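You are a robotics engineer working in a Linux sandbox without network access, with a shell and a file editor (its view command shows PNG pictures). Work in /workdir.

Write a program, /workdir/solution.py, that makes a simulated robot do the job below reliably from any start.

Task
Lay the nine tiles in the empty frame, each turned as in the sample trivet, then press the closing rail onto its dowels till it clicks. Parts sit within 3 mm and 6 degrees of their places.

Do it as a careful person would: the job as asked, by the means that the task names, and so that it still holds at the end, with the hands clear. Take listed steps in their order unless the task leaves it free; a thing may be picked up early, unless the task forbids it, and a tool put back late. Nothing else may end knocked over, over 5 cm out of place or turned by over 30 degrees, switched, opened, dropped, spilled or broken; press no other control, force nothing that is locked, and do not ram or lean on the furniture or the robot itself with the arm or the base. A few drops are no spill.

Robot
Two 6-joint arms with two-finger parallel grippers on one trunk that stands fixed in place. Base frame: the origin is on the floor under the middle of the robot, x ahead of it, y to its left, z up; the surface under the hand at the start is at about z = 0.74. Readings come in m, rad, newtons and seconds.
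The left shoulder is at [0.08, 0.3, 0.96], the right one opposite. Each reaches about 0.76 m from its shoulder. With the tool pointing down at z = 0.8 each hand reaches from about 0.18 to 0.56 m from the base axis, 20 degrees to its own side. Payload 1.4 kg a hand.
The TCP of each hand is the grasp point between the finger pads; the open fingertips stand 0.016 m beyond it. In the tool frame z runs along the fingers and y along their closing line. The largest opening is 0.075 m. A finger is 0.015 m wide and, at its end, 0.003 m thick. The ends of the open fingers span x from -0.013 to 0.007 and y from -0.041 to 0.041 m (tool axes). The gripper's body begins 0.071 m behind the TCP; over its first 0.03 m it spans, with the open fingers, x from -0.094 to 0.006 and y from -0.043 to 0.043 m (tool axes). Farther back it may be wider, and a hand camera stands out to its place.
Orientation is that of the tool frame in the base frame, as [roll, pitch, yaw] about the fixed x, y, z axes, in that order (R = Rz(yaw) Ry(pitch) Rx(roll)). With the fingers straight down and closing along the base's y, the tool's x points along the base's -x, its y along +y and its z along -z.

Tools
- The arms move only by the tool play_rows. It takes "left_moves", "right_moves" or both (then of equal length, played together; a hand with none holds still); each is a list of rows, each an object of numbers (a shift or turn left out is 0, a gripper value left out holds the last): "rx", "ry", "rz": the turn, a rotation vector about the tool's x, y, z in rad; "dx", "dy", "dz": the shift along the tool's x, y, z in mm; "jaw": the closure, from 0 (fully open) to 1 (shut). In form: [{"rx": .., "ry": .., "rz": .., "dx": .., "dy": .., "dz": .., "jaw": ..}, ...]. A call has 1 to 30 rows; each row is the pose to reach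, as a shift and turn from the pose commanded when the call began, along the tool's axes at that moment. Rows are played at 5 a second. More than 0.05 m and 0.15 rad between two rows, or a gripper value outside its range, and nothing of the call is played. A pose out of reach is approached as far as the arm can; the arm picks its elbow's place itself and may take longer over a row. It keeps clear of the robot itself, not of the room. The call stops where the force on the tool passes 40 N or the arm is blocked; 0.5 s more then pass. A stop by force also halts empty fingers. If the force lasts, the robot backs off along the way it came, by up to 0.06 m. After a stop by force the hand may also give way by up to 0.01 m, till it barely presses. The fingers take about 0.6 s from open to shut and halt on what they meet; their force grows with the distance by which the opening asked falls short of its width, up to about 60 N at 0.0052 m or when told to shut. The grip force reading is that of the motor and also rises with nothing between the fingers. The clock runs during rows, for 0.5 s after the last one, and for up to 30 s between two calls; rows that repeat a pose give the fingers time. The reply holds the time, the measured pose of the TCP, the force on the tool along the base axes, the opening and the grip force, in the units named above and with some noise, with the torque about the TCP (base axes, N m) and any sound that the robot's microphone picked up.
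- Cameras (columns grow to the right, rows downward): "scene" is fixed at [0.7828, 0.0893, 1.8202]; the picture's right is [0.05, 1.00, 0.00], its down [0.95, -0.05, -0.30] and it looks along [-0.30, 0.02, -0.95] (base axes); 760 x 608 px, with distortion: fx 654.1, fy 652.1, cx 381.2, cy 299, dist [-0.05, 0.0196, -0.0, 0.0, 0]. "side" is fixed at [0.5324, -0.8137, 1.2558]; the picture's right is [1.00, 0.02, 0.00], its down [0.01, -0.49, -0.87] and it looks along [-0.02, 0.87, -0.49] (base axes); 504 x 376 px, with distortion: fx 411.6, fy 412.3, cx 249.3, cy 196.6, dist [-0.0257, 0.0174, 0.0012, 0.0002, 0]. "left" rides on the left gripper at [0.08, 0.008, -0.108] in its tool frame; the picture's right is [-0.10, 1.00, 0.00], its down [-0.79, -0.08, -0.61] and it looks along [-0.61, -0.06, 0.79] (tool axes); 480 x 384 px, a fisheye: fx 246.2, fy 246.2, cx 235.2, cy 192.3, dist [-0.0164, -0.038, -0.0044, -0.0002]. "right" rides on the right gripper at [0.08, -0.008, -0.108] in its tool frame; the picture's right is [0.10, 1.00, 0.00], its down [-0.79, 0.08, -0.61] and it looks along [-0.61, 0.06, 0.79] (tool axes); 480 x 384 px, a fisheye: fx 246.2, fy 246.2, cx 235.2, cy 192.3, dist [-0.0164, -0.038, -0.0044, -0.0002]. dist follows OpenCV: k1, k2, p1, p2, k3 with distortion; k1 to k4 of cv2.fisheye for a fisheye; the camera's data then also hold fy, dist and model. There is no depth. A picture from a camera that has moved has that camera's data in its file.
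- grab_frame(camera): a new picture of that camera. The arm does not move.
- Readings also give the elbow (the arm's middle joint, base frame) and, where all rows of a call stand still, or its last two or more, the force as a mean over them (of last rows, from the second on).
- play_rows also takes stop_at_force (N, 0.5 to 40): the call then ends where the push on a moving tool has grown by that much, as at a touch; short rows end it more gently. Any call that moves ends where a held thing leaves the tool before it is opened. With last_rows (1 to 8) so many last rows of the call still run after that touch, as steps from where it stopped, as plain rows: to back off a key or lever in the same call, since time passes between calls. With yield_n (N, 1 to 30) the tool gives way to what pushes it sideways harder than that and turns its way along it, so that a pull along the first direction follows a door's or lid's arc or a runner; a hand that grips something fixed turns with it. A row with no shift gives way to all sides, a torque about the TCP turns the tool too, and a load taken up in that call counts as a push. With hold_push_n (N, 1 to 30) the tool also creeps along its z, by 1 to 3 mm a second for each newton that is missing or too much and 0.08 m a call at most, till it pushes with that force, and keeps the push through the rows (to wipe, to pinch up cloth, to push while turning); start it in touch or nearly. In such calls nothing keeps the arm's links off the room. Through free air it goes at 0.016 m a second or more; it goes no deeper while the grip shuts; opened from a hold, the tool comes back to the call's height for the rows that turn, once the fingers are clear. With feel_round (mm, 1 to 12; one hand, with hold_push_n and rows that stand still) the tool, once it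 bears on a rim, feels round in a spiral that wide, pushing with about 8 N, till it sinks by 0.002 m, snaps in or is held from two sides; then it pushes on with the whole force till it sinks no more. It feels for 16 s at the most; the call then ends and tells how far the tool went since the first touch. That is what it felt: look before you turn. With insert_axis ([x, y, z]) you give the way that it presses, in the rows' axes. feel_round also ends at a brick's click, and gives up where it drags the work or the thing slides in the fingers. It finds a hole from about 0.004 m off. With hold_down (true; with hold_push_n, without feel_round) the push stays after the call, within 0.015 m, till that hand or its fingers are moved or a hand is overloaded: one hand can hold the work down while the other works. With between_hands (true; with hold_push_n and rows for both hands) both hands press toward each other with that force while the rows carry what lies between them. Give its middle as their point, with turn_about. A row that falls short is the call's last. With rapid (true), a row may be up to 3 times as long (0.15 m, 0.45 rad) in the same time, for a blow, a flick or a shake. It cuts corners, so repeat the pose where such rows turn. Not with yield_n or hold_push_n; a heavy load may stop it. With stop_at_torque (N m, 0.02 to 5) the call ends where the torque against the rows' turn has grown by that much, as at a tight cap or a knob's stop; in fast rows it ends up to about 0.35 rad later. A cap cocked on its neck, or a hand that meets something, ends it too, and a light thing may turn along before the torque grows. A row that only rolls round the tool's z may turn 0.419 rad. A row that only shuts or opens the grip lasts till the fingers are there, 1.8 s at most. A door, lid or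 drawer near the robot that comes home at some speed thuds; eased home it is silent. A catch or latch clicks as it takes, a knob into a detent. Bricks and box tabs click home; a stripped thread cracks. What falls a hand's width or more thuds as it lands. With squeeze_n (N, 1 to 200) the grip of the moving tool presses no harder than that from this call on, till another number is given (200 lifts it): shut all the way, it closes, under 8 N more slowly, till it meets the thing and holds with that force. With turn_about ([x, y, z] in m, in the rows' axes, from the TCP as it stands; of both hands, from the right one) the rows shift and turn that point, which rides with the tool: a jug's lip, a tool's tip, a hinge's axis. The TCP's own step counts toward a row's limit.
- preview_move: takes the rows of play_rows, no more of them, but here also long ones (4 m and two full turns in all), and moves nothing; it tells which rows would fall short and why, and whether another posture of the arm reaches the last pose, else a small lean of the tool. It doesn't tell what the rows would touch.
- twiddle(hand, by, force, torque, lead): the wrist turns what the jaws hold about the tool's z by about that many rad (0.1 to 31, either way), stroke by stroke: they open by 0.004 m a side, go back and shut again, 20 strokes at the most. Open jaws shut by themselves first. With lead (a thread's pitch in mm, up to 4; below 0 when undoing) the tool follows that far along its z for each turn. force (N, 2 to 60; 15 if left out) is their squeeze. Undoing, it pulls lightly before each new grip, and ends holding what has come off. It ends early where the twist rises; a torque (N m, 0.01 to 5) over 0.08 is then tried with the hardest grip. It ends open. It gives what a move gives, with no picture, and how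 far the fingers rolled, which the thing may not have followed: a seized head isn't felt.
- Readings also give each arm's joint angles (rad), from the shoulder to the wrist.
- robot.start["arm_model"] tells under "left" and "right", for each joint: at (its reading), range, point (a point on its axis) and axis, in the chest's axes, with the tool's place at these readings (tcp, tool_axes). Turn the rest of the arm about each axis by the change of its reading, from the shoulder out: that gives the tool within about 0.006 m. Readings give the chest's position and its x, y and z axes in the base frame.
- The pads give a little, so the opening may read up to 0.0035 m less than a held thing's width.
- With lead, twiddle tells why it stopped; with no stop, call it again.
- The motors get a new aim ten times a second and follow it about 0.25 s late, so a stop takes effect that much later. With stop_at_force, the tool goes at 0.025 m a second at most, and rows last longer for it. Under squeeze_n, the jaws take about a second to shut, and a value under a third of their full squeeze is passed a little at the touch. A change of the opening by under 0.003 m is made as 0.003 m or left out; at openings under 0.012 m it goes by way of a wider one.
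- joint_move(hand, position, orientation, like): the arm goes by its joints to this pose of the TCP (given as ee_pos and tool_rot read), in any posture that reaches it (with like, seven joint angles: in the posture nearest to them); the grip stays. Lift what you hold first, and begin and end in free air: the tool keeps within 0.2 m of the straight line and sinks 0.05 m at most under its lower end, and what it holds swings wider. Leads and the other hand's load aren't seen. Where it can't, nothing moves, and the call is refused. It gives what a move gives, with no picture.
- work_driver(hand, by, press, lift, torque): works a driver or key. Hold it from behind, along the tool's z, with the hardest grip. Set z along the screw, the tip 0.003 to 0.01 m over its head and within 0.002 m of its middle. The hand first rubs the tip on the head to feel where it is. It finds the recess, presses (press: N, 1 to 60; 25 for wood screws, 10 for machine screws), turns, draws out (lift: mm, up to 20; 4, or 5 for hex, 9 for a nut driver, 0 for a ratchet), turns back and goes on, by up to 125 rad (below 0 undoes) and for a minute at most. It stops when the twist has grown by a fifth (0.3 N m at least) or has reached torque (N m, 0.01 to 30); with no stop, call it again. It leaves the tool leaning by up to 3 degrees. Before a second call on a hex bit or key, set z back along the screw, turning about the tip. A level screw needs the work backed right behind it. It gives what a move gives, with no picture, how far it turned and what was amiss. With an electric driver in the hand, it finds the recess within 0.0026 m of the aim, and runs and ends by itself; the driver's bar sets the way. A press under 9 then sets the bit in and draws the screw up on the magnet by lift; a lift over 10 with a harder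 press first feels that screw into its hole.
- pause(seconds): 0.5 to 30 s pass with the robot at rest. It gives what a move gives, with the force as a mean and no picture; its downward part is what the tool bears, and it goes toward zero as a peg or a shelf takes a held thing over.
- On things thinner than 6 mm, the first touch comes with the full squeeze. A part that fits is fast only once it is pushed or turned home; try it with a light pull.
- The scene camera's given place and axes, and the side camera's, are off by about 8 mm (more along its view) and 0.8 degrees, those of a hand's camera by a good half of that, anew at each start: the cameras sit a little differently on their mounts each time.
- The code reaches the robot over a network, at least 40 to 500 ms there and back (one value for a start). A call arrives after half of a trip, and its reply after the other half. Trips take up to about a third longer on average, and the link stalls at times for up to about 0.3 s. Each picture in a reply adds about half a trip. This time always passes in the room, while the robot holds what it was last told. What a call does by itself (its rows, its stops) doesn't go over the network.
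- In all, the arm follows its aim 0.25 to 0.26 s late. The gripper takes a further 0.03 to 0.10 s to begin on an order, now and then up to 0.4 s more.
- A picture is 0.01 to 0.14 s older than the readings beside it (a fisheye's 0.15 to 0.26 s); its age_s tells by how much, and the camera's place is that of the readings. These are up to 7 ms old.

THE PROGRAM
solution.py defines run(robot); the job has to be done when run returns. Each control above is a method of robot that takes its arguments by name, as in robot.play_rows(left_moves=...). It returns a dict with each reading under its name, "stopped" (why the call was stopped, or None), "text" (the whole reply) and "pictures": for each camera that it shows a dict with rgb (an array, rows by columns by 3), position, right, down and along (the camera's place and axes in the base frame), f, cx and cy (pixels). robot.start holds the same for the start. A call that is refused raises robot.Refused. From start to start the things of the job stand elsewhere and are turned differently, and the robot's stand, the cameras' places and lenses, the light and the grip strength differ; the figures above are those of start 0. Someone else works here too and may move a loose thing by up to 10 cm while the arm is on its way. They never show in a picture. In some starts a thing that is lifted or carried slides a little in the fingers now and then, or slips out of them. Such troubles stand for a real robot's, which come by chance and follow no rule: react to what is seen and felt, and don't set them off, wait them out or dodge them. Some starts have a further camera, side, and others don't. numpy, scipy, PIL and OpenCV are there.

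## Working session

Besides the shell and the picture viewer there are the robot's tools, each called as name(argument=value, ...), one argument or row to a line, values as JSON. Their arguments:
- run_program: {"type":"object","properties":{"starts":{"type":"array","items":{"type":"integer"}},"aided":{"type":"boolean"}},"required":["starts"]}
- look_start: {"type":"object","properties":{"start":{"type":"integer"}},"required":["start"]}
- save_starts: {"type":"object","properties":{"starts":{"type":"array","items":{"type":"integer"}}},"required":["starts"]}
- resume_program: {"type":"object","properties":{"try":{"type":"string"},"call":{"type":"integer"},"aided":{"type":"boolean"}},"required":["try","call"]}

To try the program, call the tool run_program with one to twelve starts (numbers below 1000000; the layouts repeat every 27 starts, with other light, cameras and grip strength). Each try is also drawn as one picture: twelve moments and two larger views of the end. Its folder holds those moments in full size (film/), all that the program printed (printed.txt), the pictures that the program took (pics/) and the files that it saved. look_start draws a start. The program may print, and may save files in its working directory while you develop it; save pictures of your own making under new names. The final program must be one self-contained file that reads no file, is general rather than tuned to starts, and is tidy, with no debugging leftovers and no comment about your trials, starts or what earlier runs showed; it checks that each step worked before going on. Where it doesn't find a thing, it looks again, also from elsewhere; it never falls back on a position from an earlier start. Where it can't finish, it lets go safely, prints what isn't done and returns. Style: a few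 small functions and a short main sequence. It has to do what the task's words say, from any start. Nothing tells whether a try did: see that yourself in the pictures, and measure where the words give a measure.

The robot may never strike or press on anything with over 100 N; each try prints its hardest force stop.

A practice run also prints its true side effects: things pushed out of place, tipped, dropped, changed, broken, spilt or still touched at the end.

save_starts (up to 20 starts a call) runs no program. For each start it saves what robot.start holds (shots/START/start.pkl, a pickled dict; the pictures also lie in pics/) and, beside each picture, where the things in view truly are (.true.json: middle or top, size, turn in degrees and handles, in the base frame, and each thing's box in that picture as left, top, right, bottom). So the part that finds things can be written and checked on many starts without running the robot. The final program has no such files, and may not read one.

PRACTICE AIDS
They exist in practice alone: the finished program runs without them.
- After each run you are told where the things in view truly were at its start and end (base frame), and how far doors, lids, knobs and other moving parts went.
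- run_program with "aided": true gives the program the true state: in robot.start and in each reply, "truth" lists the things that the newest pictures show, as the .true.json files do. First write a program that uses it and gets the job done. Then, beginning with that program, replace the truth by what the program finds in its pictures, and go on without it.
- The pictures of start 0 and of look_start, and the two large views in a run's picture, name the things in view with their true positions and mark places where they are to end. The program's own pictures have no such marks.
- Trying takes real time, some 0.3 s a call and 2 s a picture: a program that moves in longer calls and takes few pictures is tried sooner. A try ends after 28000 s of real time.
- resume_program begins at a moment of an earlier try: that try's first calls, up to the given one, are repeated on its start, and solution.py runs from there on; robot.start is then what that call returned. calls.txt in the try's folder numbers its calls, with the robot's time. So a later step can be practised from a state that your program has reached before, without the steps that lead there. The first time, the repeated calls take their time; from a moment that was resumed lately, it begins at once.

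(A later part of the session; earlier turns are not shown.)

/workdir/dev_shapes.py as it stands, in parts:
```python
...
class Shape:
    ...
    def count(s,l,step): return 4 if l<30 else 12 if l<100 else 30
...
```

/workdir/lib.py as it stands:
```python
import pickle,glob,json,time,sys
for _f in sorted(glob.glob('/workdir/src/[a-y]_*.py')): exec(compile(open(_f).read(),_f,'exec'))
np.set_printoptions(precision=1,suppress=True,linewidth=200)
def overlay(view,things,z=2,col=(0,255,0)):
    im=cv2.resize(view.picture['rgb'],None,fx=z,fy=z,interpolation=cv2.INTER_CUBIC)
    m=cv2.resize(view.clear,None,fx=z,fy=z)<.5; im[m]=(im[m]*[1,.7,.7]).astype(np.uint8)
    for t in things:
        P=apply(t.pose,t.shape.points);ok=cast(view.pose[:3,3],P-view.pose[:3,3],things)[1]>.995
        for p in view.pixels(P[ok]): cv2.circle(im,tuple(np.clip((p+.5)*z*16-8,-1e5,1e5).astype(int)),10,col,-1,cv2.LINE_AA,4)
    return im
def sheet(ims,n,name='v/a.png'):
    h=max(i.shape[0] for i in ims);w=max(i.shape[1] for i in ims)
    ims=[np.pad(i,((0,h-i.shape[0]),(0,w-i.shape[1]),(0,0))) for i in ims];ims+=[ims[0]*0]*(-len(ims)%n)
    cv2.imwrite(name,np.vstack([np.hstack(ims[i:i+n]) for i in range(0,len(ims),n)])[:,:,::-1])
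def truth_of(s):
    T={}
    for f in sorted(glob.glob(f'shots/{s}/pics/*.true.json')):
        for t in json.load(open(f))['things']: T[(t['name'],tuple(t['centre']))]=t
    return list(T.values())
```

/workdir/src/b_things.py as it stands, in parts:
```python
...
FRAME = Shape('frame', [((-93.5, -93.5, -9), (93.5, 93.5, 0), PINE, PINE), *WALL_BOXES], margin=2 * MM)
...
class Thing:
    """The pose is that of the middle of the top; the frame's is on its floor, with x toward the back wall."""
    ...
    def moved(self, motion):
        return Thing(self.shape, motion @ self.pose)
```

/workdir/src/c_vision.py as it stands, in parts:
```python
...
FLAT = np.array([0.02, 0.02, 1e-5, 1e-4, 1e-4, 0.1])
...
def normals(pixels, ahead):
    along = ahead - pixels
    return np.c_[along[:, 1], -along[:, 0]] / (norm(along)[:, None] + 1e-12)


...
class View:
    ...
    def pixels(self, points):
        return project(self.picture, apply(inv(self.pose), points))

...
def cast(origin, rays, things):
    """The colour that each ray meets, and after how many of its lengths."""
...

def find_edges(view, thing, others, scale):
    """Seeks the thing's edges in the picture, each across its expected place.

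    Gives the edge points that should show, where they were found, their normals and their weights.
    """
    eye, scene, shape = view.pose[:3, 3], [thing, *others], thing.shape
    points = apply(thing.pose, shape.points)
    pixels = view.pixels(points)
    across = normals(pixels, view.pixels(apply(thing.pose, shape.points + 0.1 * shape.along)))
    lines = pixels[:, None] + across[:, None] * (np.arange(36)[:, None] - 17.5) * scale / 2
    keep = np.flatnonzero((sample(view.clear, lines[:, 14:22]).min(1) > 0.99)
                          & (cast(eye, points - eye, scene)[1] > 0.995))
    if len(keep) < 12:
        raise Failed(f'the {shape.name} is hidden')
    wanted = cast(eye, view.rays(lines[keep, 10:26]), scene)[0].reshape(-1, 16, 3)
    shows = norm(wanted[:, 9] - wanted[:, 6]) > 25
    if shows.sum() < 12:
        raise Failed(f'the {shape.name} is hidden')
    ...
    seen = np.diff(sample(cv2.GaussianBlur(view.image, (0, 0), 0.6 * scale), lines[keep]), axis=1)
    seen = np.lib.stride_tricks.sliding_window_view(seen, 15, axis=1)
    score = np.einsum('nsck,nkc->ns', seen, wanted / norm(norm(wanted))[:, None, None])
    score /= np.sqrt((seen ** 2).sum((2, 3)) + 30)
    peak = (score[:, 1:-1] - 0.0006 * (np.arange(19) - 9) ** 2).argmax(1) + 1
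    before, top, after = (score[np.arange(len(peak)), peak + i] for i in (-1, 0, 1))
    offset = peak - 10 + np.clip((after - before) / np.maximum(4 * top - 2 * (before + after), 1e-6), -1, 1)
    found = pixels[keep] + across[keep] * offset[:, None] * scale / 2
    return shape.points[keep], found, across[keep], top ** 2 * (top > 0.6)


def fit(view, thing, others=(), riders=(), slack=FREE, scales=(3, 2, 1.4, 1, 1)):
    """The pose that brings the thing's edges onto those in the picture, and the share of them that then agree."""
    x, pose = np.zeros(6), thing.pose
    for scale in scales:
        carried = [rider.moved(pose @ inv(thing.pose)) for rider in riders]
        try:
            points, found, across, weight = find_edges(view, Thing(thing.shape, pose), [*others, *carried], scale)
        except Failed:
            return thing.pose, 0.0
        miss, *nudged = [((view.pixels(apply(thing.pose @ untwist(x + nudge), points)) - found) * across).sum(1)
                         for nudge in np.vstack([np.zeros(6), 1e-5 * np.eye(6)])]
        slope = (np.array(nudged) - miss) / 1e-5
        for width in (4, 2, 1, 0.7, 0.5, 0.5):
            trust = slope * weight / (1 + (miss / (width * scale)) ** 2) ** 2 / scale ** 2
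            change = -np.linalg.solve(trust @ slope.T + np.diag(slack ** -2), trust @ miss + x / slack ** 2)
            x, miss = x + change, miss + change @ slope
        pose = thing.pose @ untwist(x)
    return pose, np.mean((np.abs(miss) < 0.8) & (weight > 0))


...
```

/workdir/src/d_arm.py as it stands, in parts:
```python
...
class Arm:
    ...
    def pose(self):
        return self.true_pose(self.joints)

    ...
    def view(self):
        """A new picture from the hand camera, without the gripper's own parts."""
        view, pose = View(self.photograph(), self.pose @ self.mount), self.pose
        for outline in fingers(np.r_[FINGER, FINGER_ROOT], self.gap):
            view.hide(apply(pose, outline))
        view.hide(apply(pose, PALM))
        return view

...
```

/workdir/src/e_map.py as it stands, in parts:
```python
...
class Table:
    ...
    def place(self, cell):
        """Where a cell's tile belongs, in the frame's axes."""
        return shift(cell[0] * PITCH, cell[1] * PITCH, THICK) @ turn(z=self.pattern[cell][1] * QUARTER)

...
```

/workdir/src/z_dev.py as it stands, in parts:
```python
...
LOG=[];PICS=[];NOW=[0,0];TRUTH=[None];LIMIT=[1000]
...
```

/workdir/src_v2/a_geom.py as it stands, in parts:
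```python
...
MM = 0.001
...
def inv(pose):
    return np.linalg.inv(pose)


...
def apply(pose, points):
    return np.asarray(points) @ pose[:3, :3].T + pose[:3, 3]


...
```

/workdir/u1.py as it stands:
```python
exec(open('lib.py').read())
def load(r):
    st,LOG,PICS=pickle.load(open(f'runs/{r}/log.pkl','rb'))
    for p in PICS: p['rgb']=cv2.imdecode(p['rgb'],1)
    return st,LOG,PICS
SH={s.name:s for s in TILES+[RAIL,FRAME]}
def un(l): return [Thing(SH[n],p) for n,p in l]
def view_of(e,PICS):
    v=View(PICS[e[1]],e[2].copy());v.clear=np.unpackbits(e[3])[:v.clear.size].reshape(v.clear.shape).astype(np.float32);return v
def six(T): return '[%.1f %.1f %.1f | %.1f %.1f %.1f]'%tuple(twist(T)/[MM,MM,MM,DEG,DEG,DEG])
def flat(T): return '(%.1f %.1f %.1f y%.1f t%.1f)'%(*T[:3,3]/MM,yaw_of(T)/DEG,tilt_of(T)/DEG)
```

```bash
cd /workdir; awk '/STEP set_rail/{f=1} f' runs/016_start2/printed.txt | grep -E "STEP|Trying|held vs|rail \(|TEXT" | awk '/STEP/{print;next} /held/{if($0!~/ 1[4-9]\.| 2[0-9]\.| 3[0-9]\./){print last; print $0 " <<"}; last=$0; next} {print}' | cut -c1-120 | head -90; awk '/STEP set_rail/{f=1} f' runs/016_start2/printed.txt | grep grip | awk 'NR%8==1' | head -20
```

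```text
  921 STEP set_rail right rail (249.9 -209.4 750.0 y-46.0 t0.0) lean 0 -> None (-84.3 0.0 10.7 y90.0 t0.0)
  962    held vs goal [-0.9  0.1 16.6 -0.9 -1.1  0.3]
  973    held vs goal [ 0.3  0.4  7.4 -3.   0.4  0.4] <<
  980    held vs goal [-0.2 -0.2 15.9 -0.5  0.  -0.2]
  991    held vs goal [ 1.8 -0.1 13.8 -2.2 -0.8 -0. ] <<
 1001    held vs goal [ 1.  -0.6 15.5  0.8  0.9 -0.4]
 1011    held vs goal [ 1.  -0.  13.5  0.2 -0.1 -0.3] <<
 1023    held vs goal [ 1.   0.2 14.8  0.1  0.8 -0.1]
 1034    held vs goal [ 0.5  0.2  9.5  0.2  2.5 -0.2] <<
 1048    held vs goal [-0.1  0.6 18.  -1.2 -3.8  0.3]
 1053    held vs goal [ 0.3 -1.3 13.9  0.5  0.8 -0. ] <<
 1053    held vs goal [ 0.3 -1.3 13.9  0.5  0.8 -0. ]
 1065    held vs goal [ 0.9 -0.2 13.3  0.5  1.6 -0.8] <<
 1083    held vs goal [ 0.1  2.8 16.2  0.2  0.4  0.3]
 1098    held vs goal [-0.2  0.2 10.2 -3.2 -3.4  0.1] <<
Trying again: the rail does not go onto its dowels.
 1140 STEP set_rail right rail (257.3 -4.0 750.0 y-90.2 t0.0) lean 0 -> None (-84.3 0.0 10.7 y-90.0 t0.0)
 1176    held vs goal [ 0.4  0.  16.3 -0.7 -0.9 -0.2]
 1187    held vs goal [ 1.5  0.8 13.7 -2.3 -0.1  0.7] <<
 1206    held vs goal [-1.1  0.2 16.  -0.4  0.2  0.4]
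 1217    held vs goal [-0.6 -0.4  7.8 -1.4 -0.1 -0.1] <<
 1222    held vs goal [ 0.2  0.7 15.3 -0.3 -0.   0.2]
 1233    held vs goal [ 0.1  0.  10.  -2.2  0.2  0. ] <<
 1250    held vs goal [-1.3 -0.4 15.1 -0.4  0.8  0.1]
 1261    held vs goal [-0.9 -0.8  8.3  0.2  0.2 -0. ] <<
 1269    held vs goal [-0.6  0.4 17.6  0.1  0.2  0.1]
 1280    held vs goal [-0.3  0.   7.1 -2.6 -0.7 -0.1] <<
 1289    held vs goal [ 0.6 -0.8 15.9 -0.5 -0.4  0.1]
 1300    held vs goal [ 1.7  1.1 13.2 -1.4 -0.2 -0.1] <<
Trying again: the rail does not go onto its dowels.
 1341 STEP set_rail right rail (258.2 -1.6 750.0 y90.2 t0.0) lean 0 -> None (-84.3 0.0 10.7 y90.0 t0.0)
 1368    held vs goal [-0.2 -0.7 17.6 -1.  -0.2 -0.1]
 1378    held vs goal [-0.3 -0.1  6.6 -1.6  1.  -0. ] <<
 1382    held vs goal [-1.  -1.  15.5 -0.5  0.1 -0.1]
 1393    held vs goal [ 2.1  1.7 13.4 -2.  -0.7 -0.1] <<
 1400    held vs goal [-1.2  0.1 16.2 -0.3  0.4  0. ]
 1411    held vs goal [ 1.3  0.5 13.8 -2.  -0.9 -0.1] <<
 1431    held vs goal [-0.1 -0.7 16.3 -0.4  1.  -0.2]
 1442    held vs goal [ 0.7  0.2 13.2 -1.5 -1.  -0.4] <<
 1446    held vs goal [ 0.  -0.1 15.7 -0.5  0.2 -0.2]
 1456    held vs goal [ 0.6  0.4 13.  -1.1 -2.2 -0.3] <<
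 1460    held vs goal [-0.7  0.2 16.8  0.2 -0.7  0.3]
 1471    held vs goal [ 1.1  1.7 12.3 -0.3 -0.1 -0.4] <<
Trying again: the rail does not go onto its dowels.
 1512 STEP set_rail right rail (259.9 -1.2 750.0 y-89.6 t0.0) lean 0 -> None (-84.3 0.0 10.7 y-90.0 t0.0)
 1544    held vs goal [ 0.4 -0.9 15.7 -0.2 -0.3 -0.2]
 1555    held vs goal [ 0.   0.3  9.4 -1.8  0.5  0.2] <<
 1579    held vs goal [ 0.3  0.3 15.3 -0.9  0.5 -0.1]
 1590    held vs goal [-1.1 -0.2  5.9 -1.4  0.3  0. ] <<
 1597    held vs goal [-1.1  0.  17.1 -0.8  0.   0.2]
 1608    held vs goal [ 1.5  2.1 13.6 -1.6 -0.5 -0.1] <<
 1619    held vs goal [ 1.  -0.5 16.5 -0.1  0.4 -0.4]
 1629    held vs goal [ 1.6 -1.6 13.3 -1.2 -0.6 -0.1] <<
 1636    held vs goal [ 0.   1.1 16.8 -0.2  0.3  0.4]
 1647    held vs goal [-0.3  0.3  7.8 -2.  -0.1 -0. ] <<
 1647    held vs goal [-0.3  0.3  7.8 -2.  -0.1 -0. ]
 1649    held vs goal [-1.1  0.7 13.8 -1.9  0.4 -0.1] <<
 1680    held vs goal [-0.6  0.6 16.6 -0.8  0.5  0.1]
 1691    held vs goal [-2.1 -0.1  3.8 -2.1 -0.3 -0.2] <<
 1695 STEP press_rail right frame (478.0 -47.6 750.5 y-0.1 t0.0) lean 0 -> None 
 1703    rail (-84.0 -0.0 12.3 y-90.1 t0.7) off 2.3
 1712    TEXT 915 ['heard: snap']
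Trying again: the rail is not on its dowels.
 1742 STEP push_home right blue tile (420.3 -0.8 761.0 y90.1 t0.0) lean 30 -> (-1, 1) 
Trying again: the blue tile does not lie in its cell.
 1765 STEP push_home right blue tile (420.3 -103.5 761.0 y-179.6 t0.0) lean 30 -> (-1, -1) 
Trying again: the frame does not show.
 1783 STEP push_home right blue tile (420.3 -103.5 761.0 y-179.6 t0.0) lean 30 -> (-1, -1) 
Trying again: the frame does not show.
 1802 STEP push_home right blue tile (420.3 -103.5 761.0 y-179.6 t0.0) lean 30 -> (-1, -1) 
Trying again: the frame does not show.
 1820 STEP push_home right blue tile (420.3 -103.5 761.0 y-179.6 t0.0) lean 30 -> (-1, -1) 
Trying again: the frame does not show.
 1839 STEP push_home right blue tile (420.3 -103.5 761.0 y-179.6 t0.0) lean 30 -> (-1, -1) 
Trying again: the frame does not show.
 1857 STEP push_home right blue tile (420.3 -103.5 761.0 y-179.6 t0.0) lean 30 -> (-1, -1) 
Trying again: the frame does not show.
 1876 STEP push_home right blue tile (420.3 -103.5 761.0 y-179.6 t0.0) lean 30 -> (-1, -1) 
Trying again: the frame does not show.
 1894 STEP push_home right blue tile (420.3 -103.5 761.0 y-179.6 t0.0) lean 30 -> (-1, -1) 
Trying again: the frame does not show.
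 1913 STEP push_home right blue tile (420.3 -103.5 761.0 y-179.6 t0.0) lean 30 -> (-1, -1) 
Trying again: the frame does not show.
 1931 STEP push_home right blue tile (420.3 -103.5 761.0 y-179.6 t0.0) lean 30 -> (-1, -1) 
Trying again: the frame does not show.
  944    grip (-15.7 0.0 -3.7 y47.4 t179.8) gap 16.1 F 30.8
  991    grip (2.0 0.3 -5.9 y10.7 t175.4) gap 16.1 F 30.7
 1023    grip (2.3 0.9 -5.9 y119.3 t170.4) gap 16.1 F 30.8
 1065    grip (2.1 0.5 -6.1 y65.3 t174.1) gap 16.1 F 30.4
 1159    grip (0.9 -0.1 -3.8 y-176.0 t177.9) gap 16.1 F 30.3
 1206    grip (0.6 -0.1 -4.8 y-13.9 t179.6) gap 16.1 F 30.0
 1261    grip (-0.1 -0.2 -5.9 y161.4 t176.1) gap 16.1 F 30.3
 1362    grip (-12.5 0.2 -4.1 y-2.5 t178.1) gap 16.1 F 30.0
 1400    grip (-0.2 0.1 -4.8 y-75.3 t176.7) gap 16.1 F 29.8
 1456    grip (-0.1 0.3 -5.1 y17.4 t171.9) gap 15.9 F 29.6
 1555    grip (-0.5 -0.1 -4.0 y79.7 t178.9) gap 16.1 F 30.0
 1597    grip (-0.8 -0.2 -6.0 y128.0 t178.1) gap 16.1 F 30.3
 1649    grip (-1.0 -0.1 -5.0 y177.9 t173.6) gap 16.1 F 29.6
```

View /workdir/runs/016_start3/film.png

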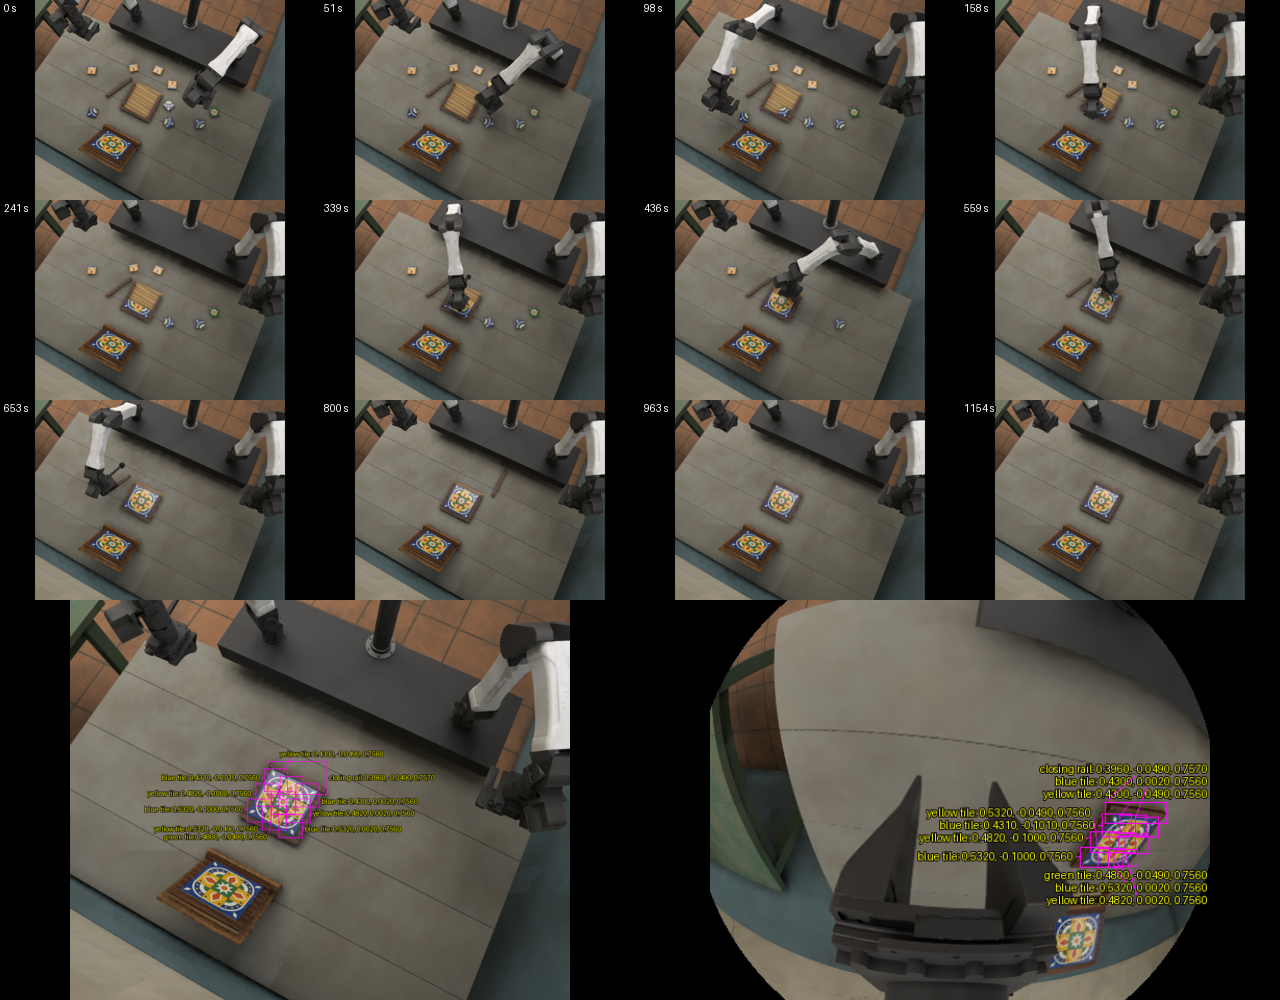

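```bash
cd /workdir; awk '$1>=955 && $1<=1035' runs/016_start2/printed.txt | cut -c1-120; awk '$1>=1690 && $1<=1750' runs/016_start2/printed.txt | cut -c1-140; cat > t12.py <<'E'
exec(open('u1.py').read())
r=sys.argv[1];st,LOG,PICS=load(r);ims=[]
for n in map(int,sys.argv[2:]):
    es=[e for e in LOG if e[0]=='locate' and e[1]==n]
    e=[e for e in es if e[4][0][0]=='frame'][-1];v=view_of(e,PICS);th=un(e[4])[0];rid=un(e[6])
    if e[10] is not None: rid=[x.moved(e[10]@inv(th.pose)) for x in rid];th.pose=e[10]
    ims.append(overlay(v,[th]+rid,3)[150:900,200:1250])
sheet(ims,2)
E
```

```text
  955     p147 rail ag 0.60 [-0.1 0.1 0.1 | -0.9 0.0 -0.1]
  955    grip (1.2 0.1 -4.0 y-63.8 t178.0) gap 16.1 F 30.7
  955     p147 frame ag 0.98 [0.2 0.6 0.7 | 0.2 0.0 -0.2]
  955    held vs goal [-0.1 -1.4 15.7 -0.5 -1.   0.1]
  962     p148 rail ag 0.71 [0.0 -0.2 1.2 | -0.3 0.8 0.2]
  962    grip (1.2 0.3 -5.2 y-115.8 t178.4) gap 16.1 F 30.9
  962     p148 frame ag 0.98 [0.7 -0.9 -0.0 | 0.0 0.1 -0.0]
  962    held vs goal [-0.9  0.1 16.6 -0.9 -1.1  0.3]
  973     p149 rail ag 0.69 [-0.0 -0.0 0.2 | 0.6 3.1 0.1]
  973    grip (1.6 0.3 -5.3 y41.7 t177.6) gap 16.1 F 29.5
  973     p149 frame ag 0.99 [-0.7 1.0 0.9 | 0.1 -0.5 -0.3]
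  973    held vs goal [ 0.3  0.4  7.4 -3.   0.4  0.4]
  975     p150 rail ag 0.61 [0.0 0.0 -0.6 | 0.4 -0.4 -0.1]
  975    grip (1.5 0.2 -4.7 y29.9 t178.1) gap 16.1 F 30.7
  975     p150 frame ag 0.96 [-0.0 -1.9 -0.3 | -0.2 0.2 0.0]
  975    held vs goal [ 0.4  0.3 14.1 -2.8  0.8  0. ]
  979     p151 rail ag 0.75 [-0.2 -0.0 0.5 | 0.5 0.2 0.0]
  979    grip (1.7 0.2 -5.2 y0.8 t177.9) gap 16.1 F 30.4
  979     p151 frame ag 0.86 [2.0 -0.1 -0.7 | 0.5 0.0 0.1]
  979    held vs goal [-2.5  1.1 16.1 -0.6  0.2 -0.2]
  980     p152 rail ag 0.75 [0.1 0.0 0.1 | 0.1 0.1 0.0]
  980    grip (1.6 0.2 -5.3 y-2.2 t177.8) gap 16.1 F 30.2
  980     p152 frame ag 0.97 [-0.0 -0.2 -0.1 | -0.1 0.1 -0.1]
  980    held vs goal [-0.2 -0.2 15.9 -0.5  0.  -0.2]
  991     p153 rail ag 0.71 [-0.1 -0.1 0.7 | -0.5 2.4 0.0]
  991    grip (2.0 0.3 -5.9 y10.7 t175.4) gap 16.1 F 30.7
  991     p153 frame ag 0.97 [-1.0 1.5 -0.1 | -0.0 -0.1 0.1]
  991    held vs goal [ 1.8 -0.1 13.8 -2.2 -0.8 -0. ]
  993     p154 rail ag 0.62 [-0.0 0.4 -2.2 | -1.1 -1.4 -0.2]
  993    grip (1.9 0.0 -3.8 y50.8 t176.4) gap 16.1 F 30.7
  993     p154 frame ag 0.99 [-1.1 0.7 0.4 | 0.1 0.0 0.1]
  993    held vs goal [ 0.6 -0.5 14.8 -0.8 -1.6 -0.2]
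  995     p155 rail ag 0.72 [-0.2 -0.4 2.8 | -3.3 1.7 0.4]
  995    grip (2.3 0.8 -6.5 y88.5 t173.1) gap 16.1 F 30.9
  995     p155 frame ag 1.00 [1.8 -1.9 -0.8 | 0.1 0.1 -0.1]
  995    held vs goal [-1.2  1.5 18.4 -1.8 -4.1  0.6]
  999     p156 rail ag 0.71 [0.2 0.1 -0.2 | 0.7 -0.1 -0.0]
  999    grip (2.1 0.7 -6.3 y81.1 t173.6) gap 16.1 F 29.6
  999     p156 frame ag 0.88 [-0.7 0.8 -0.1 | -0.0 -0.1 0.2]
  999    held vs goal [ 1.2  0.5 17.2  0.4  0.6 -0.3]
 1001     p157 rail ag 0.77 [-0.1 0.2 -1.2 | 0.6 -0.8 -0.2]
 1001    grip (2.0 0.4 -5.1 y81.7 t174.7) gap 16.1 F 30.7
 1001     p157 frame ag 0.89 [-0.5 1.4 0.1 | -0.1 0.1 0.2]
 1001    held vs goal [ 1.  -0.6 15.5  0.8  0.9 -0.4]
 1011     p158 rail ag 0.84 [0.1 -0.2 1.1 | 0.1 -0.3 -0.1]
 1011    grip (2.0 0.6 -6.2 y83.8 t175.0) gap 16.1 F 30.9
 1011     p158 frame ag 0.97 [-0.4 0.7 0.1 | 0.1 -0.1 -0.1]
 1011    held vs goal [ 1.  -0.  13.5  0.2 -0.1 -0.3]
 1014     p159 rail ag 0.82 [-0.2 -0.1 0.8 | -3.1 0.4 0.1]
 1014    grip (2.2 1.0 -6.9 y114.6 t172.4) gap 16.1 F 30.2
 1014     p159 frame ag 0.94 [-0.2 -0.9 0.6 | -0.1 0.1 0.0]
 1014    held vs goal [ 0.5 -0.3 17.1 -0.3 -3.  -0.1]
 1017     p160 rail ag 0.84 [-0.0 -0.1 0.9 | -3.0 0.9 0.2]
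 1017    grip (2.3 1.6 -7.7 y124.1 t169.3) gap 16.1 F 30.7
 1017     p160 frame ag 0.95 [0.1 -2.6 -1.0 | -0.1 0.1 -0.3]
 1017    held vs goal [ 0.5  2.9 18.1 -0.8 -3.4  0.4]
 1023     p161 rail ag 0.61 [0.0 0.5 -1.9 | 1.1 -0.1 0.0]
 1023    grip (2.3 0.9 -5.9 y119.3 t170.4) gap 16.1 F 30.8
 1023     p161 frame ag 0.93 [-0.8 0.8 0.2 | 0.1 0.2 0.2]
 1023    held vs goal [ 1.   0.2 14.8  0.1  0.8 -0.1]
 1034     p162 rail ag 0.79 [0.5 0.1 -0.4 | 2.6 0.0 -0.0]
 1034    grip (1.8 0.6 -5.5 y98.5 t172.5) gap 16.1 F 29.8
 1034     p162 frame ag 0.91 [0.6 2.3 0.0 | 0.2 -0.2 0.2]
 1034    held vs goal [ 0.5  0.2  9.5  0.2  2.5 -0.2]
 1691     p259 rail ag 0.73 [-0.6 -0.2 -0.9 | 0.3 -2.0 -0.2]
 1691    grip (-0.9 0.1 -5.0 y171.2 t171.0) gap 16.1 F 29.9
 1691     p259 frame ag 0.90 [0.5 -0.1 0.1 | 0.0 -0.0 -0.2]
 1691    held vs goal [-2.1 -0.1  3.8 -2.1 -0.3 -0.2]
 1695 STATE at call 910
 1695 MAP frame (478.0 -47.6 750.5 y-0.1 t0.0) missing [0, 0, 0, 0] call 910
 1695 STEP press_rail right frame (478.0 -47.6 750.5 y-0.1 t0.0) lean 0 -> None 
 1703     p260 frame ag 0.63 [1.8 -4.6 -1.3 | -0.1 0.5 -0.4]
 1703     p260 rail ag 0.74 [0.0 0.3 -0.4 | -0.5 -0.5 -0.1]
 1703    rail (-84.0 -0.0 12.3 y-90.1 t0.7) off 2.3
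 1712    TEXT 915 ['heard: snap']
 1715     p261 frame ag 0.62 [-0.8 -1.0 0.6 | 0.0 0.0 0.0]
 1715     p261 rail ag 0.54 [-3.1 -2.3 5.4 | -0.3 -6.0 -2.7]
 1726 STATE at call 922
 1735     p263 frame ag 0.45 [9.9 6.1 -2.1 | -0.3 0.4 -0.4]
 1735     p263 blue tile ag 0.92 [0.8 6.6 -0.7 | -0.3 -0.2 -0.7]
 1735     p263 blue tile ag 0.81 [9.3 -0.7 1.6 | -1.2 -1.4 0.7]
 1735     p263 yellow tile ag 0.91 [0.7 6.8 -1.5 | -0.0 -0.5 0.3]
 1735    tile (-56.6 51.0 10.5 y90.1 t0.0) (-56.6 -51.6 10.5 y-179.6 t0.0) (-56.6 0.4 10.5 y90.4 t0.0) tips [-138.5   -7.3   61.7]
 1735     p263 rail ag 0.45 [2.2 -10.7 -3.2 | 0.3 -0.5 -2.3]
 1742 MAP frame (476.9 -51.8 750.5 y0.0 t0.0) missing [0, 0, 0, 0] call 927
 1742 STEP push_home right blue tile (420.3 -0.8 761.0 y90.1 t0.0) lean 30 -> (-1, 1) 
```

```bash
cd /workdir; cat > t12.py <<'E'
exec(open('u1.py').read())
r=sys.argv[1];st,LOG,PICS=load(r);ims=[]
for n in map(int,sys.argv[2:]):
    es=[e for e in LOG if e[0]=='locate' and e[1]==n];row=[]
    for name in ('rail','frame'):
        e=[e for e in es if e[4][0][0]==name]
        if not e: continue
        e=e[-1];v=view_of(e,PICS);v.clear[:]=1;th=un(e[4])[0]
        if e[10] is not None: th.pose=e[10]
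        row.append((v,th))
    z=3;im=cv2.resize(row[0][0].picture['rgb'],None,fx=z,fy=z,interpolation=cv2.INTER_CUBIC)
    im=(255*(im/255)**.75).astype(np.uint8)
    for (v,t),col in zip(row,((0,255,0),(255,0,255))):
        P=apply(t.pose,t.shape.points);ok=cast(v.pose[:3,3],P-v.pose[:3,3],[t])[1]>.995
        for p in v.pixels(P[ok]): cv2.circle(im,tuple(np.clip((p+.5)*z*16-8,-1e5,1e5).astype(int)),14,col,-1,cv2.LINE_AA,4)
    ims.append(im[250:1000,200:1250])
sheet(ims,2)
E
python3 t12.py 016_start2 152 153 158 261
```

```text
(no output)
```

View /workdir/v/a.png

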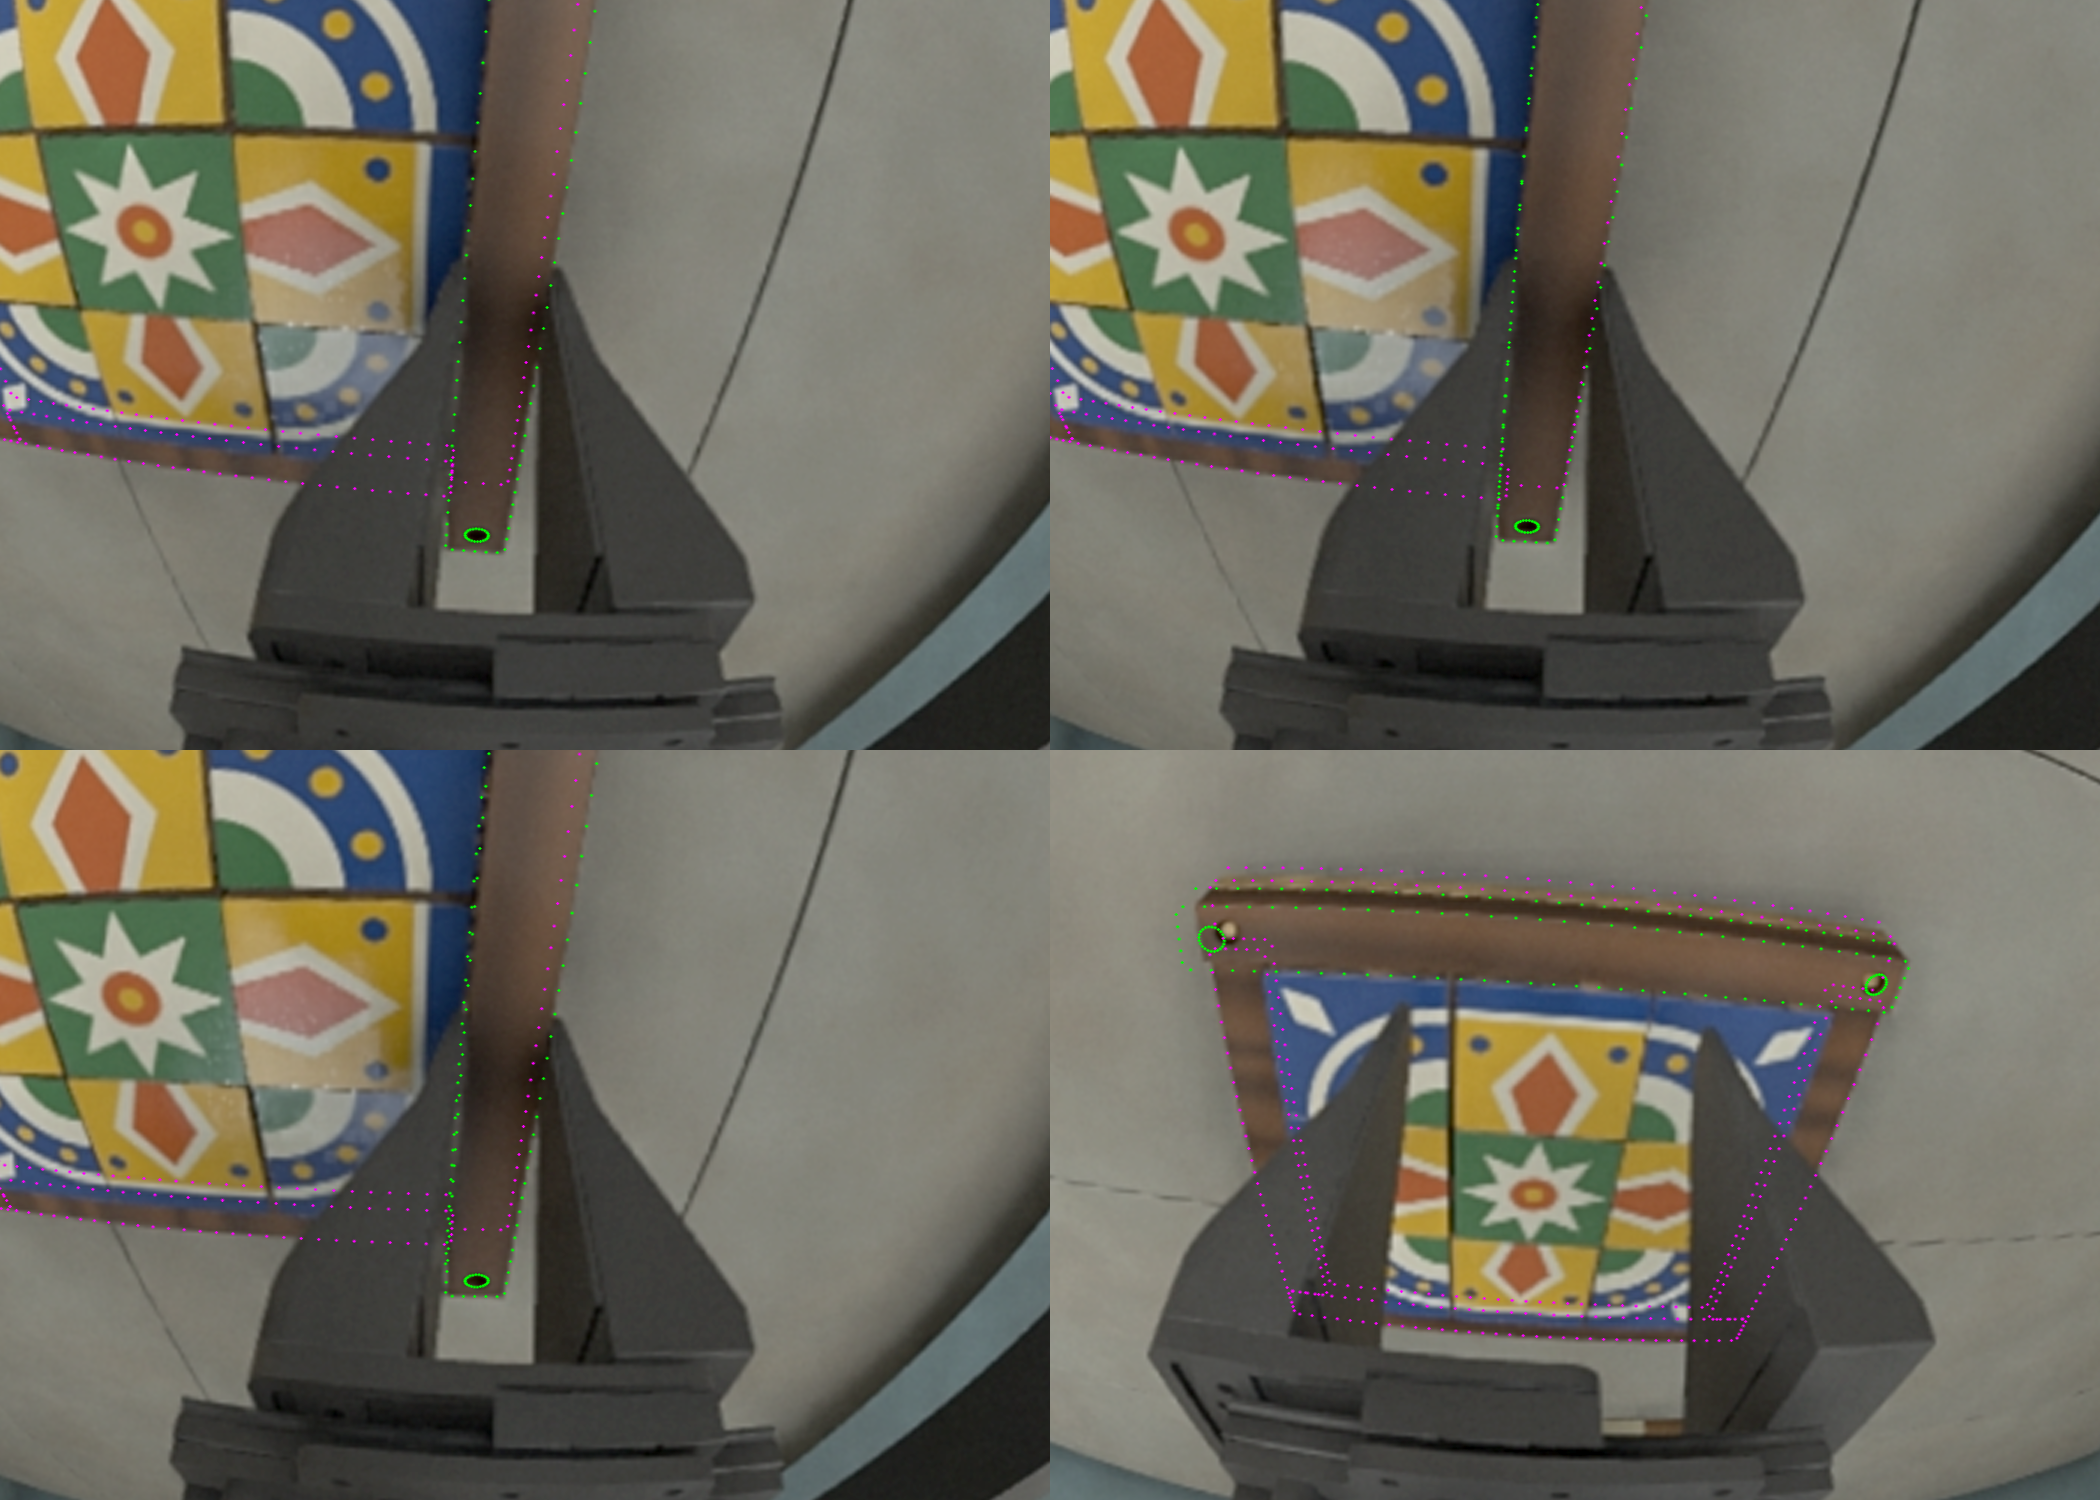

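```bash
cd /workdir; python3 - <<'E'
def sub(f,a,b,n=1):
    s=open('src/'+f).read();assert s.count(a)>=1,(f,a);open('src/'+f,'w').write(s.replace(a,b,n))
sub('c_vision.py','''def find_edges(view, thing, others, scale):
    """Seeks the thing's edges in the picture, each across its expected place.

    Gives the edge points that should show, where they were found, their normals and their weights.
    """
    eye, scene, shape = view.pose[:3, 3], [thing, *others], thing.shape
    points = apply(thing.pose, shape.points)
    pixels = view.pixels(points)
    across = normals(pixels, view.pixels(apply(thing.pose, shape.points + 0.1 * shape.along)))
    lines''','''def find_edges(view, group, others, scale):
    """Seeks the edges of a group of things in the picture, each across its expected place.

    Gives the edge points that should show, where they were found, their normals and their weights.
    """
    eye, scene, shape = view.pose[:3, 3], [*group, *others], group[0].shape
    points, ahead = (np.vstack([apply(thing.pose, thing.shape.points + reach * thing.shape.along)[::3 if index else 1]
                                for index, thing in enumerate(group)]) for reach in (0, 0.1))
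    pixels = view.pixels(points)
    across = normals(pixels, view.pixels(ahead))
    lines''')
sub('c_vision.py',"return shape.points[keep], found","return apply(inv(group[0].pose), points[keep]), found")
sub('c_vision.py','''    """The pose that brings the thing's edges onto those in the picture, and the share of them that then agree."""''',
'''    """The pose that brings the edges of a thing and its riders onto those in the picture, and the share that agree."""''')
sub('c_vision.py','''        carried = [rider.moved(pose @ inv(thing.pose)) for rider in riders]
        try:
            points, found, across, weight = find_edges(view, Thing(thing.shape, pose), [*others, *carried], scale)
''','''        group = [member.moved(pose @ inv(thing.pose)) for member in (thing, *riders)]
        try:
            points, found, across, weight = find_edges(view, group, others, scale)
''')
E
cat > t13.py <<'E'
exec(open('u1.py').read())
# frame-only vs union in all see_laid views: height/tilt of freshly measured tiles
r=sys.argv[1];st,LOG,PICS=load(r)
for e in LOG:
    if e[0]=='locate' and e[4][0][0]=='frame' and e[10] is not None and len(e[6])>=6 and e[1]%int(sys.argv[2])==0:
        v=view_of(e,PICS);th=un(e[4])[0];rid=[x.moved(e[10]@inv(th.pose)) for x in un(e[6])];th.pose=e[10]
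        t=time.time();p,a=fit(v,th,(),rid);t=time.time()-t
        rid=[x.moved(p@inv(th.pose)) for x in rid]
        q,b=fit(v,Thing(FRAME,p),rid,slack=FLAT,scales=(1.4,1,1))
        print(e[1],len(rid),'cam',(inv(p)@v.pose)[:3,3]/MM,'only %.2f'%e[11],'union %.2f'%a,six(inv(th.pose)@p),'flat %.2f'%b,six(inv(p)@q),'%.1fs'%t)
E
timeout 500 python3 t13.py 016_start2 4
```

```text
88 6 cam [-202.6   -9.2   91.5] only 0.74 union 0.83 [0.2 0.0 0.1 | -0.0 -0.1 0.0] flat 0.75 [-0.1 0.0 -0.0 | 0.0 0.0 -0.0] 0.1s
96 6 cam [-198.9   37.4  124.7] only 0.75 union 0.82 [0.1 0.1 0.1 | -0.0 -0.1 0.1] flat 0.74 [-0.0 -0.0 -0.0 | 0.0 0.0 -0.0] 0.1s
100 6 cam [-186.8   33.8   91.8] only 0.69 union 0.78 [0.0 0.0 -0.0 | -0.1 0.0 -0.1] flat 0.69 [-0.0 0.1 -0.0 | 0.0 -0.0 0.0] 0.1s
108 7 cam [-186.5  -34.2   96.9] only 0.67 union 0.79 [0.2 -0.2 0.1 | 0.1 -0.1 -0.0] flat 0.69 [-0.1 0.0 -0.0 | -0.0 0.0 0.0] 0.1s
112 8 cam [-167.6   -7.5  140.3] only 0.86 union 0.89 [-0.1 -0.1 0.2 | 0.1 -0.1 0.0] flat 0.86 [0.0 0.0 -0.0 | -0.0 0.0 0.0] 0.1s
120 8 cam [-212.9   10.2  103.7] only 0.60 union 0.78 [0.0 0.1 -0.0 | -0.0 0.1 0.1] flat 0.61 [0.0 -0.1 0.0 | 0.0 -0.0 -0.2] 0.1s
124 9 cam [-256.3   -5.6   90. ] only 0.69 union 0.79 [1.2 0.3 0.1 | -0.1 -0.1 0.1] flat 0.69 [-1.2 -0.0 -0.0 | 0.0 0.0 -0.2] 0.1s
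136 9 cam [-228.8  -61.9   91.9] only 0.70 union 0.82 [0.7 0.1 0.0 | -0.1 -0.0 -0.0] flat 0.69 [-0.6 -0.0 0.0 | 0.0 0.0 -0.1] 0.1s
140 9 cam [-227.9   -6.9  117.8] only 0.74 union 0.85 [0.1 -0.0 0.1 | 0.0 -0.1 0.0] flat 0.75 [0.0 0.0 -0.0 | -0.0 0.0 -0.0] 0.1s
148 9 cam [-73.9 -80.7 149.7] only 0.98 union 0.97 [-0.6 -0.2 0.4 | -0.3 -0.5 -0.2] flat 0.99 [-0.8 0.0 0.0 | 0.0 0.0 -0.1] 0.1s
152 9 cam [-75.2 -88.8 143.5] only 0.97 union 0.96 [-0.4 0.2 0.4 | -0.4 -0.3 -0.2] flat 0.99 [-0.5 -0.2 0.0 | 0.0 0.0 0.1] 0.1s
156 9 cam [-65.5 -95.4 136. ] only 0.88 union 0.94 [-0.4 0.1 0.7 | -0.5 -0.1 -0.2] flat 0.89 [-0.3 -0.2 0.0 | 0.0 -0.0 0.2] 0.1s
160 9 cam [-63.4 -90.  137.5] only 0.95 union 0.89 [0.0 0.3 0.3 | -0.3 -0.1 -0.1] flat 0.95 [-0.3 -0.2 0.0 | 0.0 -0.0 0.1] 0.1s
164 9 cam [-68.6 -94.3 139.6] only 0.91 union 0.87 [-0.2 0.2 0.2 | -0.3 -0.2 -0.0] flat 0.92 [-0.4 -0.2 0.0 | 0.0 -0.0 -0.0] 0.1s
168 9 cam [-64.  -97.5 132.9] only 0.80 union 0.88 [0.0 0.2 0.0 | -0.1 -0.2 -0.1] flat 0.77 [-0.3 -0.1 0.0 | 0.0 0.0 0.0] 0.1s
172 9 cam [-61.7 -94.1 133.9] only 0.95 union 0.90 [-0.3 0.1 0.7 | -0.5 -0.1 -0.1] flat 0.90 [-0.4 -0.1 0.0 | 0.0 -0.0 0.1] 0.1s
176 9 cam [-64.  -95.9 128.1] only 0.82 union 0.90 [-0.3 0.1 0.4 | -0.3 -0.1 -0.1] flat 0.82 [-0.2 -0.1 0.0 | 0.0 0.0 0.1] 0.1s
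184 9 cam [-74.4 -82.  151.6] only 0.97 union 0.94 [-1.2 0.1 1.0 | -0.7 -0.3 -0.7] flat 1.00 [-0.4 -0.2 0.0 | 0.0 -0.0 0.4] 0.1s
188 9 cam [-73.6 -84.4 150.5] only 1.00 union 0.94 [-0.5 0.2 0.8 | -0.6 -0.1 -0.4] flat 1.00 [-0.3 -0.1 0.0 | 0.0 -0.0 0.3] 0.1s
192 9 cam [-74.6 -90.  141.9] only 1.00 union 0.93 [-0.3 0.2 0.6 | -0.5 -0.0 -0.4] flat 0.95 [-0.3 -0.2 0.0 | 0.0 -0.0 0.3] 0.1s
196 9 cam [-75.7 -94.9 138.1] only 0.97 union 0.91 [-0.6 0.0 1.1 | -0.6 0.1 -0.4] flat 0.88 [-0.3 -0.1 -0.0 | 0.0 -0.0 0.3] 0.1s
200 9 cam [-77.  -95.3 130.2] only 0.97 union 0.91 [-0.4 0.0 0.9 | -0.5 0.1 -0.3] flat 0.97 [-0.2 -0.0 0.0 | 0.0 -0.0 0.2] 0.1s
204 9 cam [ -71.5 -100.   130.4] only 0.91 union 0.94 [-0.7 -0.2 0.9 | -0.4 0.0 -0.4] flat 0.93 [-0.2 0.1 -0.0 | -0.0 0.0 0.3] 0.1s
212 9 cam [-75.  -84.2 139.3] only 0.97 union 0.94 [-0.6 0.2 0.8 | -0.6 -0.1 -0.4] flat 0.97 [-0.4 -0.1 0.0 | 0.0 -0.0 0.3] 0.1s
216 9 cam [-78.7 -86.8 146.2] only 0.99 union 0.88 [-0.5 0.1 0.8 | -0.5 -0.0 -0.3] flat 0.99 [-0.4 -0.1 0.0 | 0.0 -0.0 0.1] 0.1s
220 9 cam [-78.1 -95.  141. ] only 0.97 union 0.89 [-0.5 -0.1 1.0 | -0.5 0.1 -0.2] flat 0.94 [-0.4 -0.0 -0.0 | 0.0 -0.0 0.1] 0.1s
224 9 cam [-76.4 -98.7 136.3] only 0.93 union 0.89 [-0.4 -0.1 0.7 | -0.3 -0.0 -0.2] flat 0.93 [-0.3 0.1 -0.0 | -0.0 0.0 0.1] 0.1s
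228 9 cam [ -72.2 -102.5  128.3] only 0.85 union 0.87 [-0.8 -0.2 0.8 | -0.4 -0.0 -0.3] flat 0.85 [-0.2 0.1 -0.0 | -0.0 0.0 0.1] 0.1s
236 9 cam [-71.3 -82.  150. ] only 0.96 union 0.90 [-1.0 0.1 1.0 | -0.7 -0.2 -0.6] flat 0.99 [-0.3 -0.1 0.0 | 0.0 -0.0 0.3] 0.1s
240 9 cam [-74.9 -86.7 146.8] only 0.99 union 0.89 [-0.7 0.2 0.9 | -0.7 0.0 -0.4] flat 1.00 [-0.2 -0.1 0.0 | 0.0 -0.0 0.4] 0.1s
244 9 cam [-77.1 -86.  147.2] only 1.00 union 0.89 [-0.6 0.2 1.0 | -0.6 0.1 -0.4] flat 1.00 [-0.2 -0.1 0.0 | 0.0 -0.0 0.3] 0.1s
248 9 cam [-75.3 -93.4 140.1] only 0.97 union 0.88 [-0.6 0.0 1.2 | -0.7 0.2 -0.3] flat 0.97 [-0.2 -0.1 0.0 | 0.0 -0.0 0.3] 0.1s
252 9 cam [-76.8 -95.6 128.9] only 0.86 union 0.87 [-0.3 0.0 1.0 | -0.6 0.2 -0.3] flat 0.88 [-0.2 -0.0 0.0 | 0.0 -0.0 0.3] 0.1s
256 9 cam [ -75.9 -100.3  133.4] only 0.89 union 0.88 [-0.9 -0.3 1.1 | -0.5 0.1 -0.4] flat 0.89 [-0.2 0.1 -0.0 | 0.0 -0.0 0.3] 0.1s
260 10 cam [-172.8   -9.   172.1] only 0.63 union 0.76 [0.6 0.3 0.5 | -0.5 -0.4 -0.6] flat 0.53 [-1.0 0.3 -0.0 | -0.0 -0.0 0.8] 0.1s
264 9 cam [-241.7   39.1   91.9] only 0.52 union 0.44 [-20.0 13.7 5.7 | -1.7 1.2 -2.4] flat 0.34 [7.9 -0.0 0.0 | 0.0 -0.0 0.1] 0.1s
```

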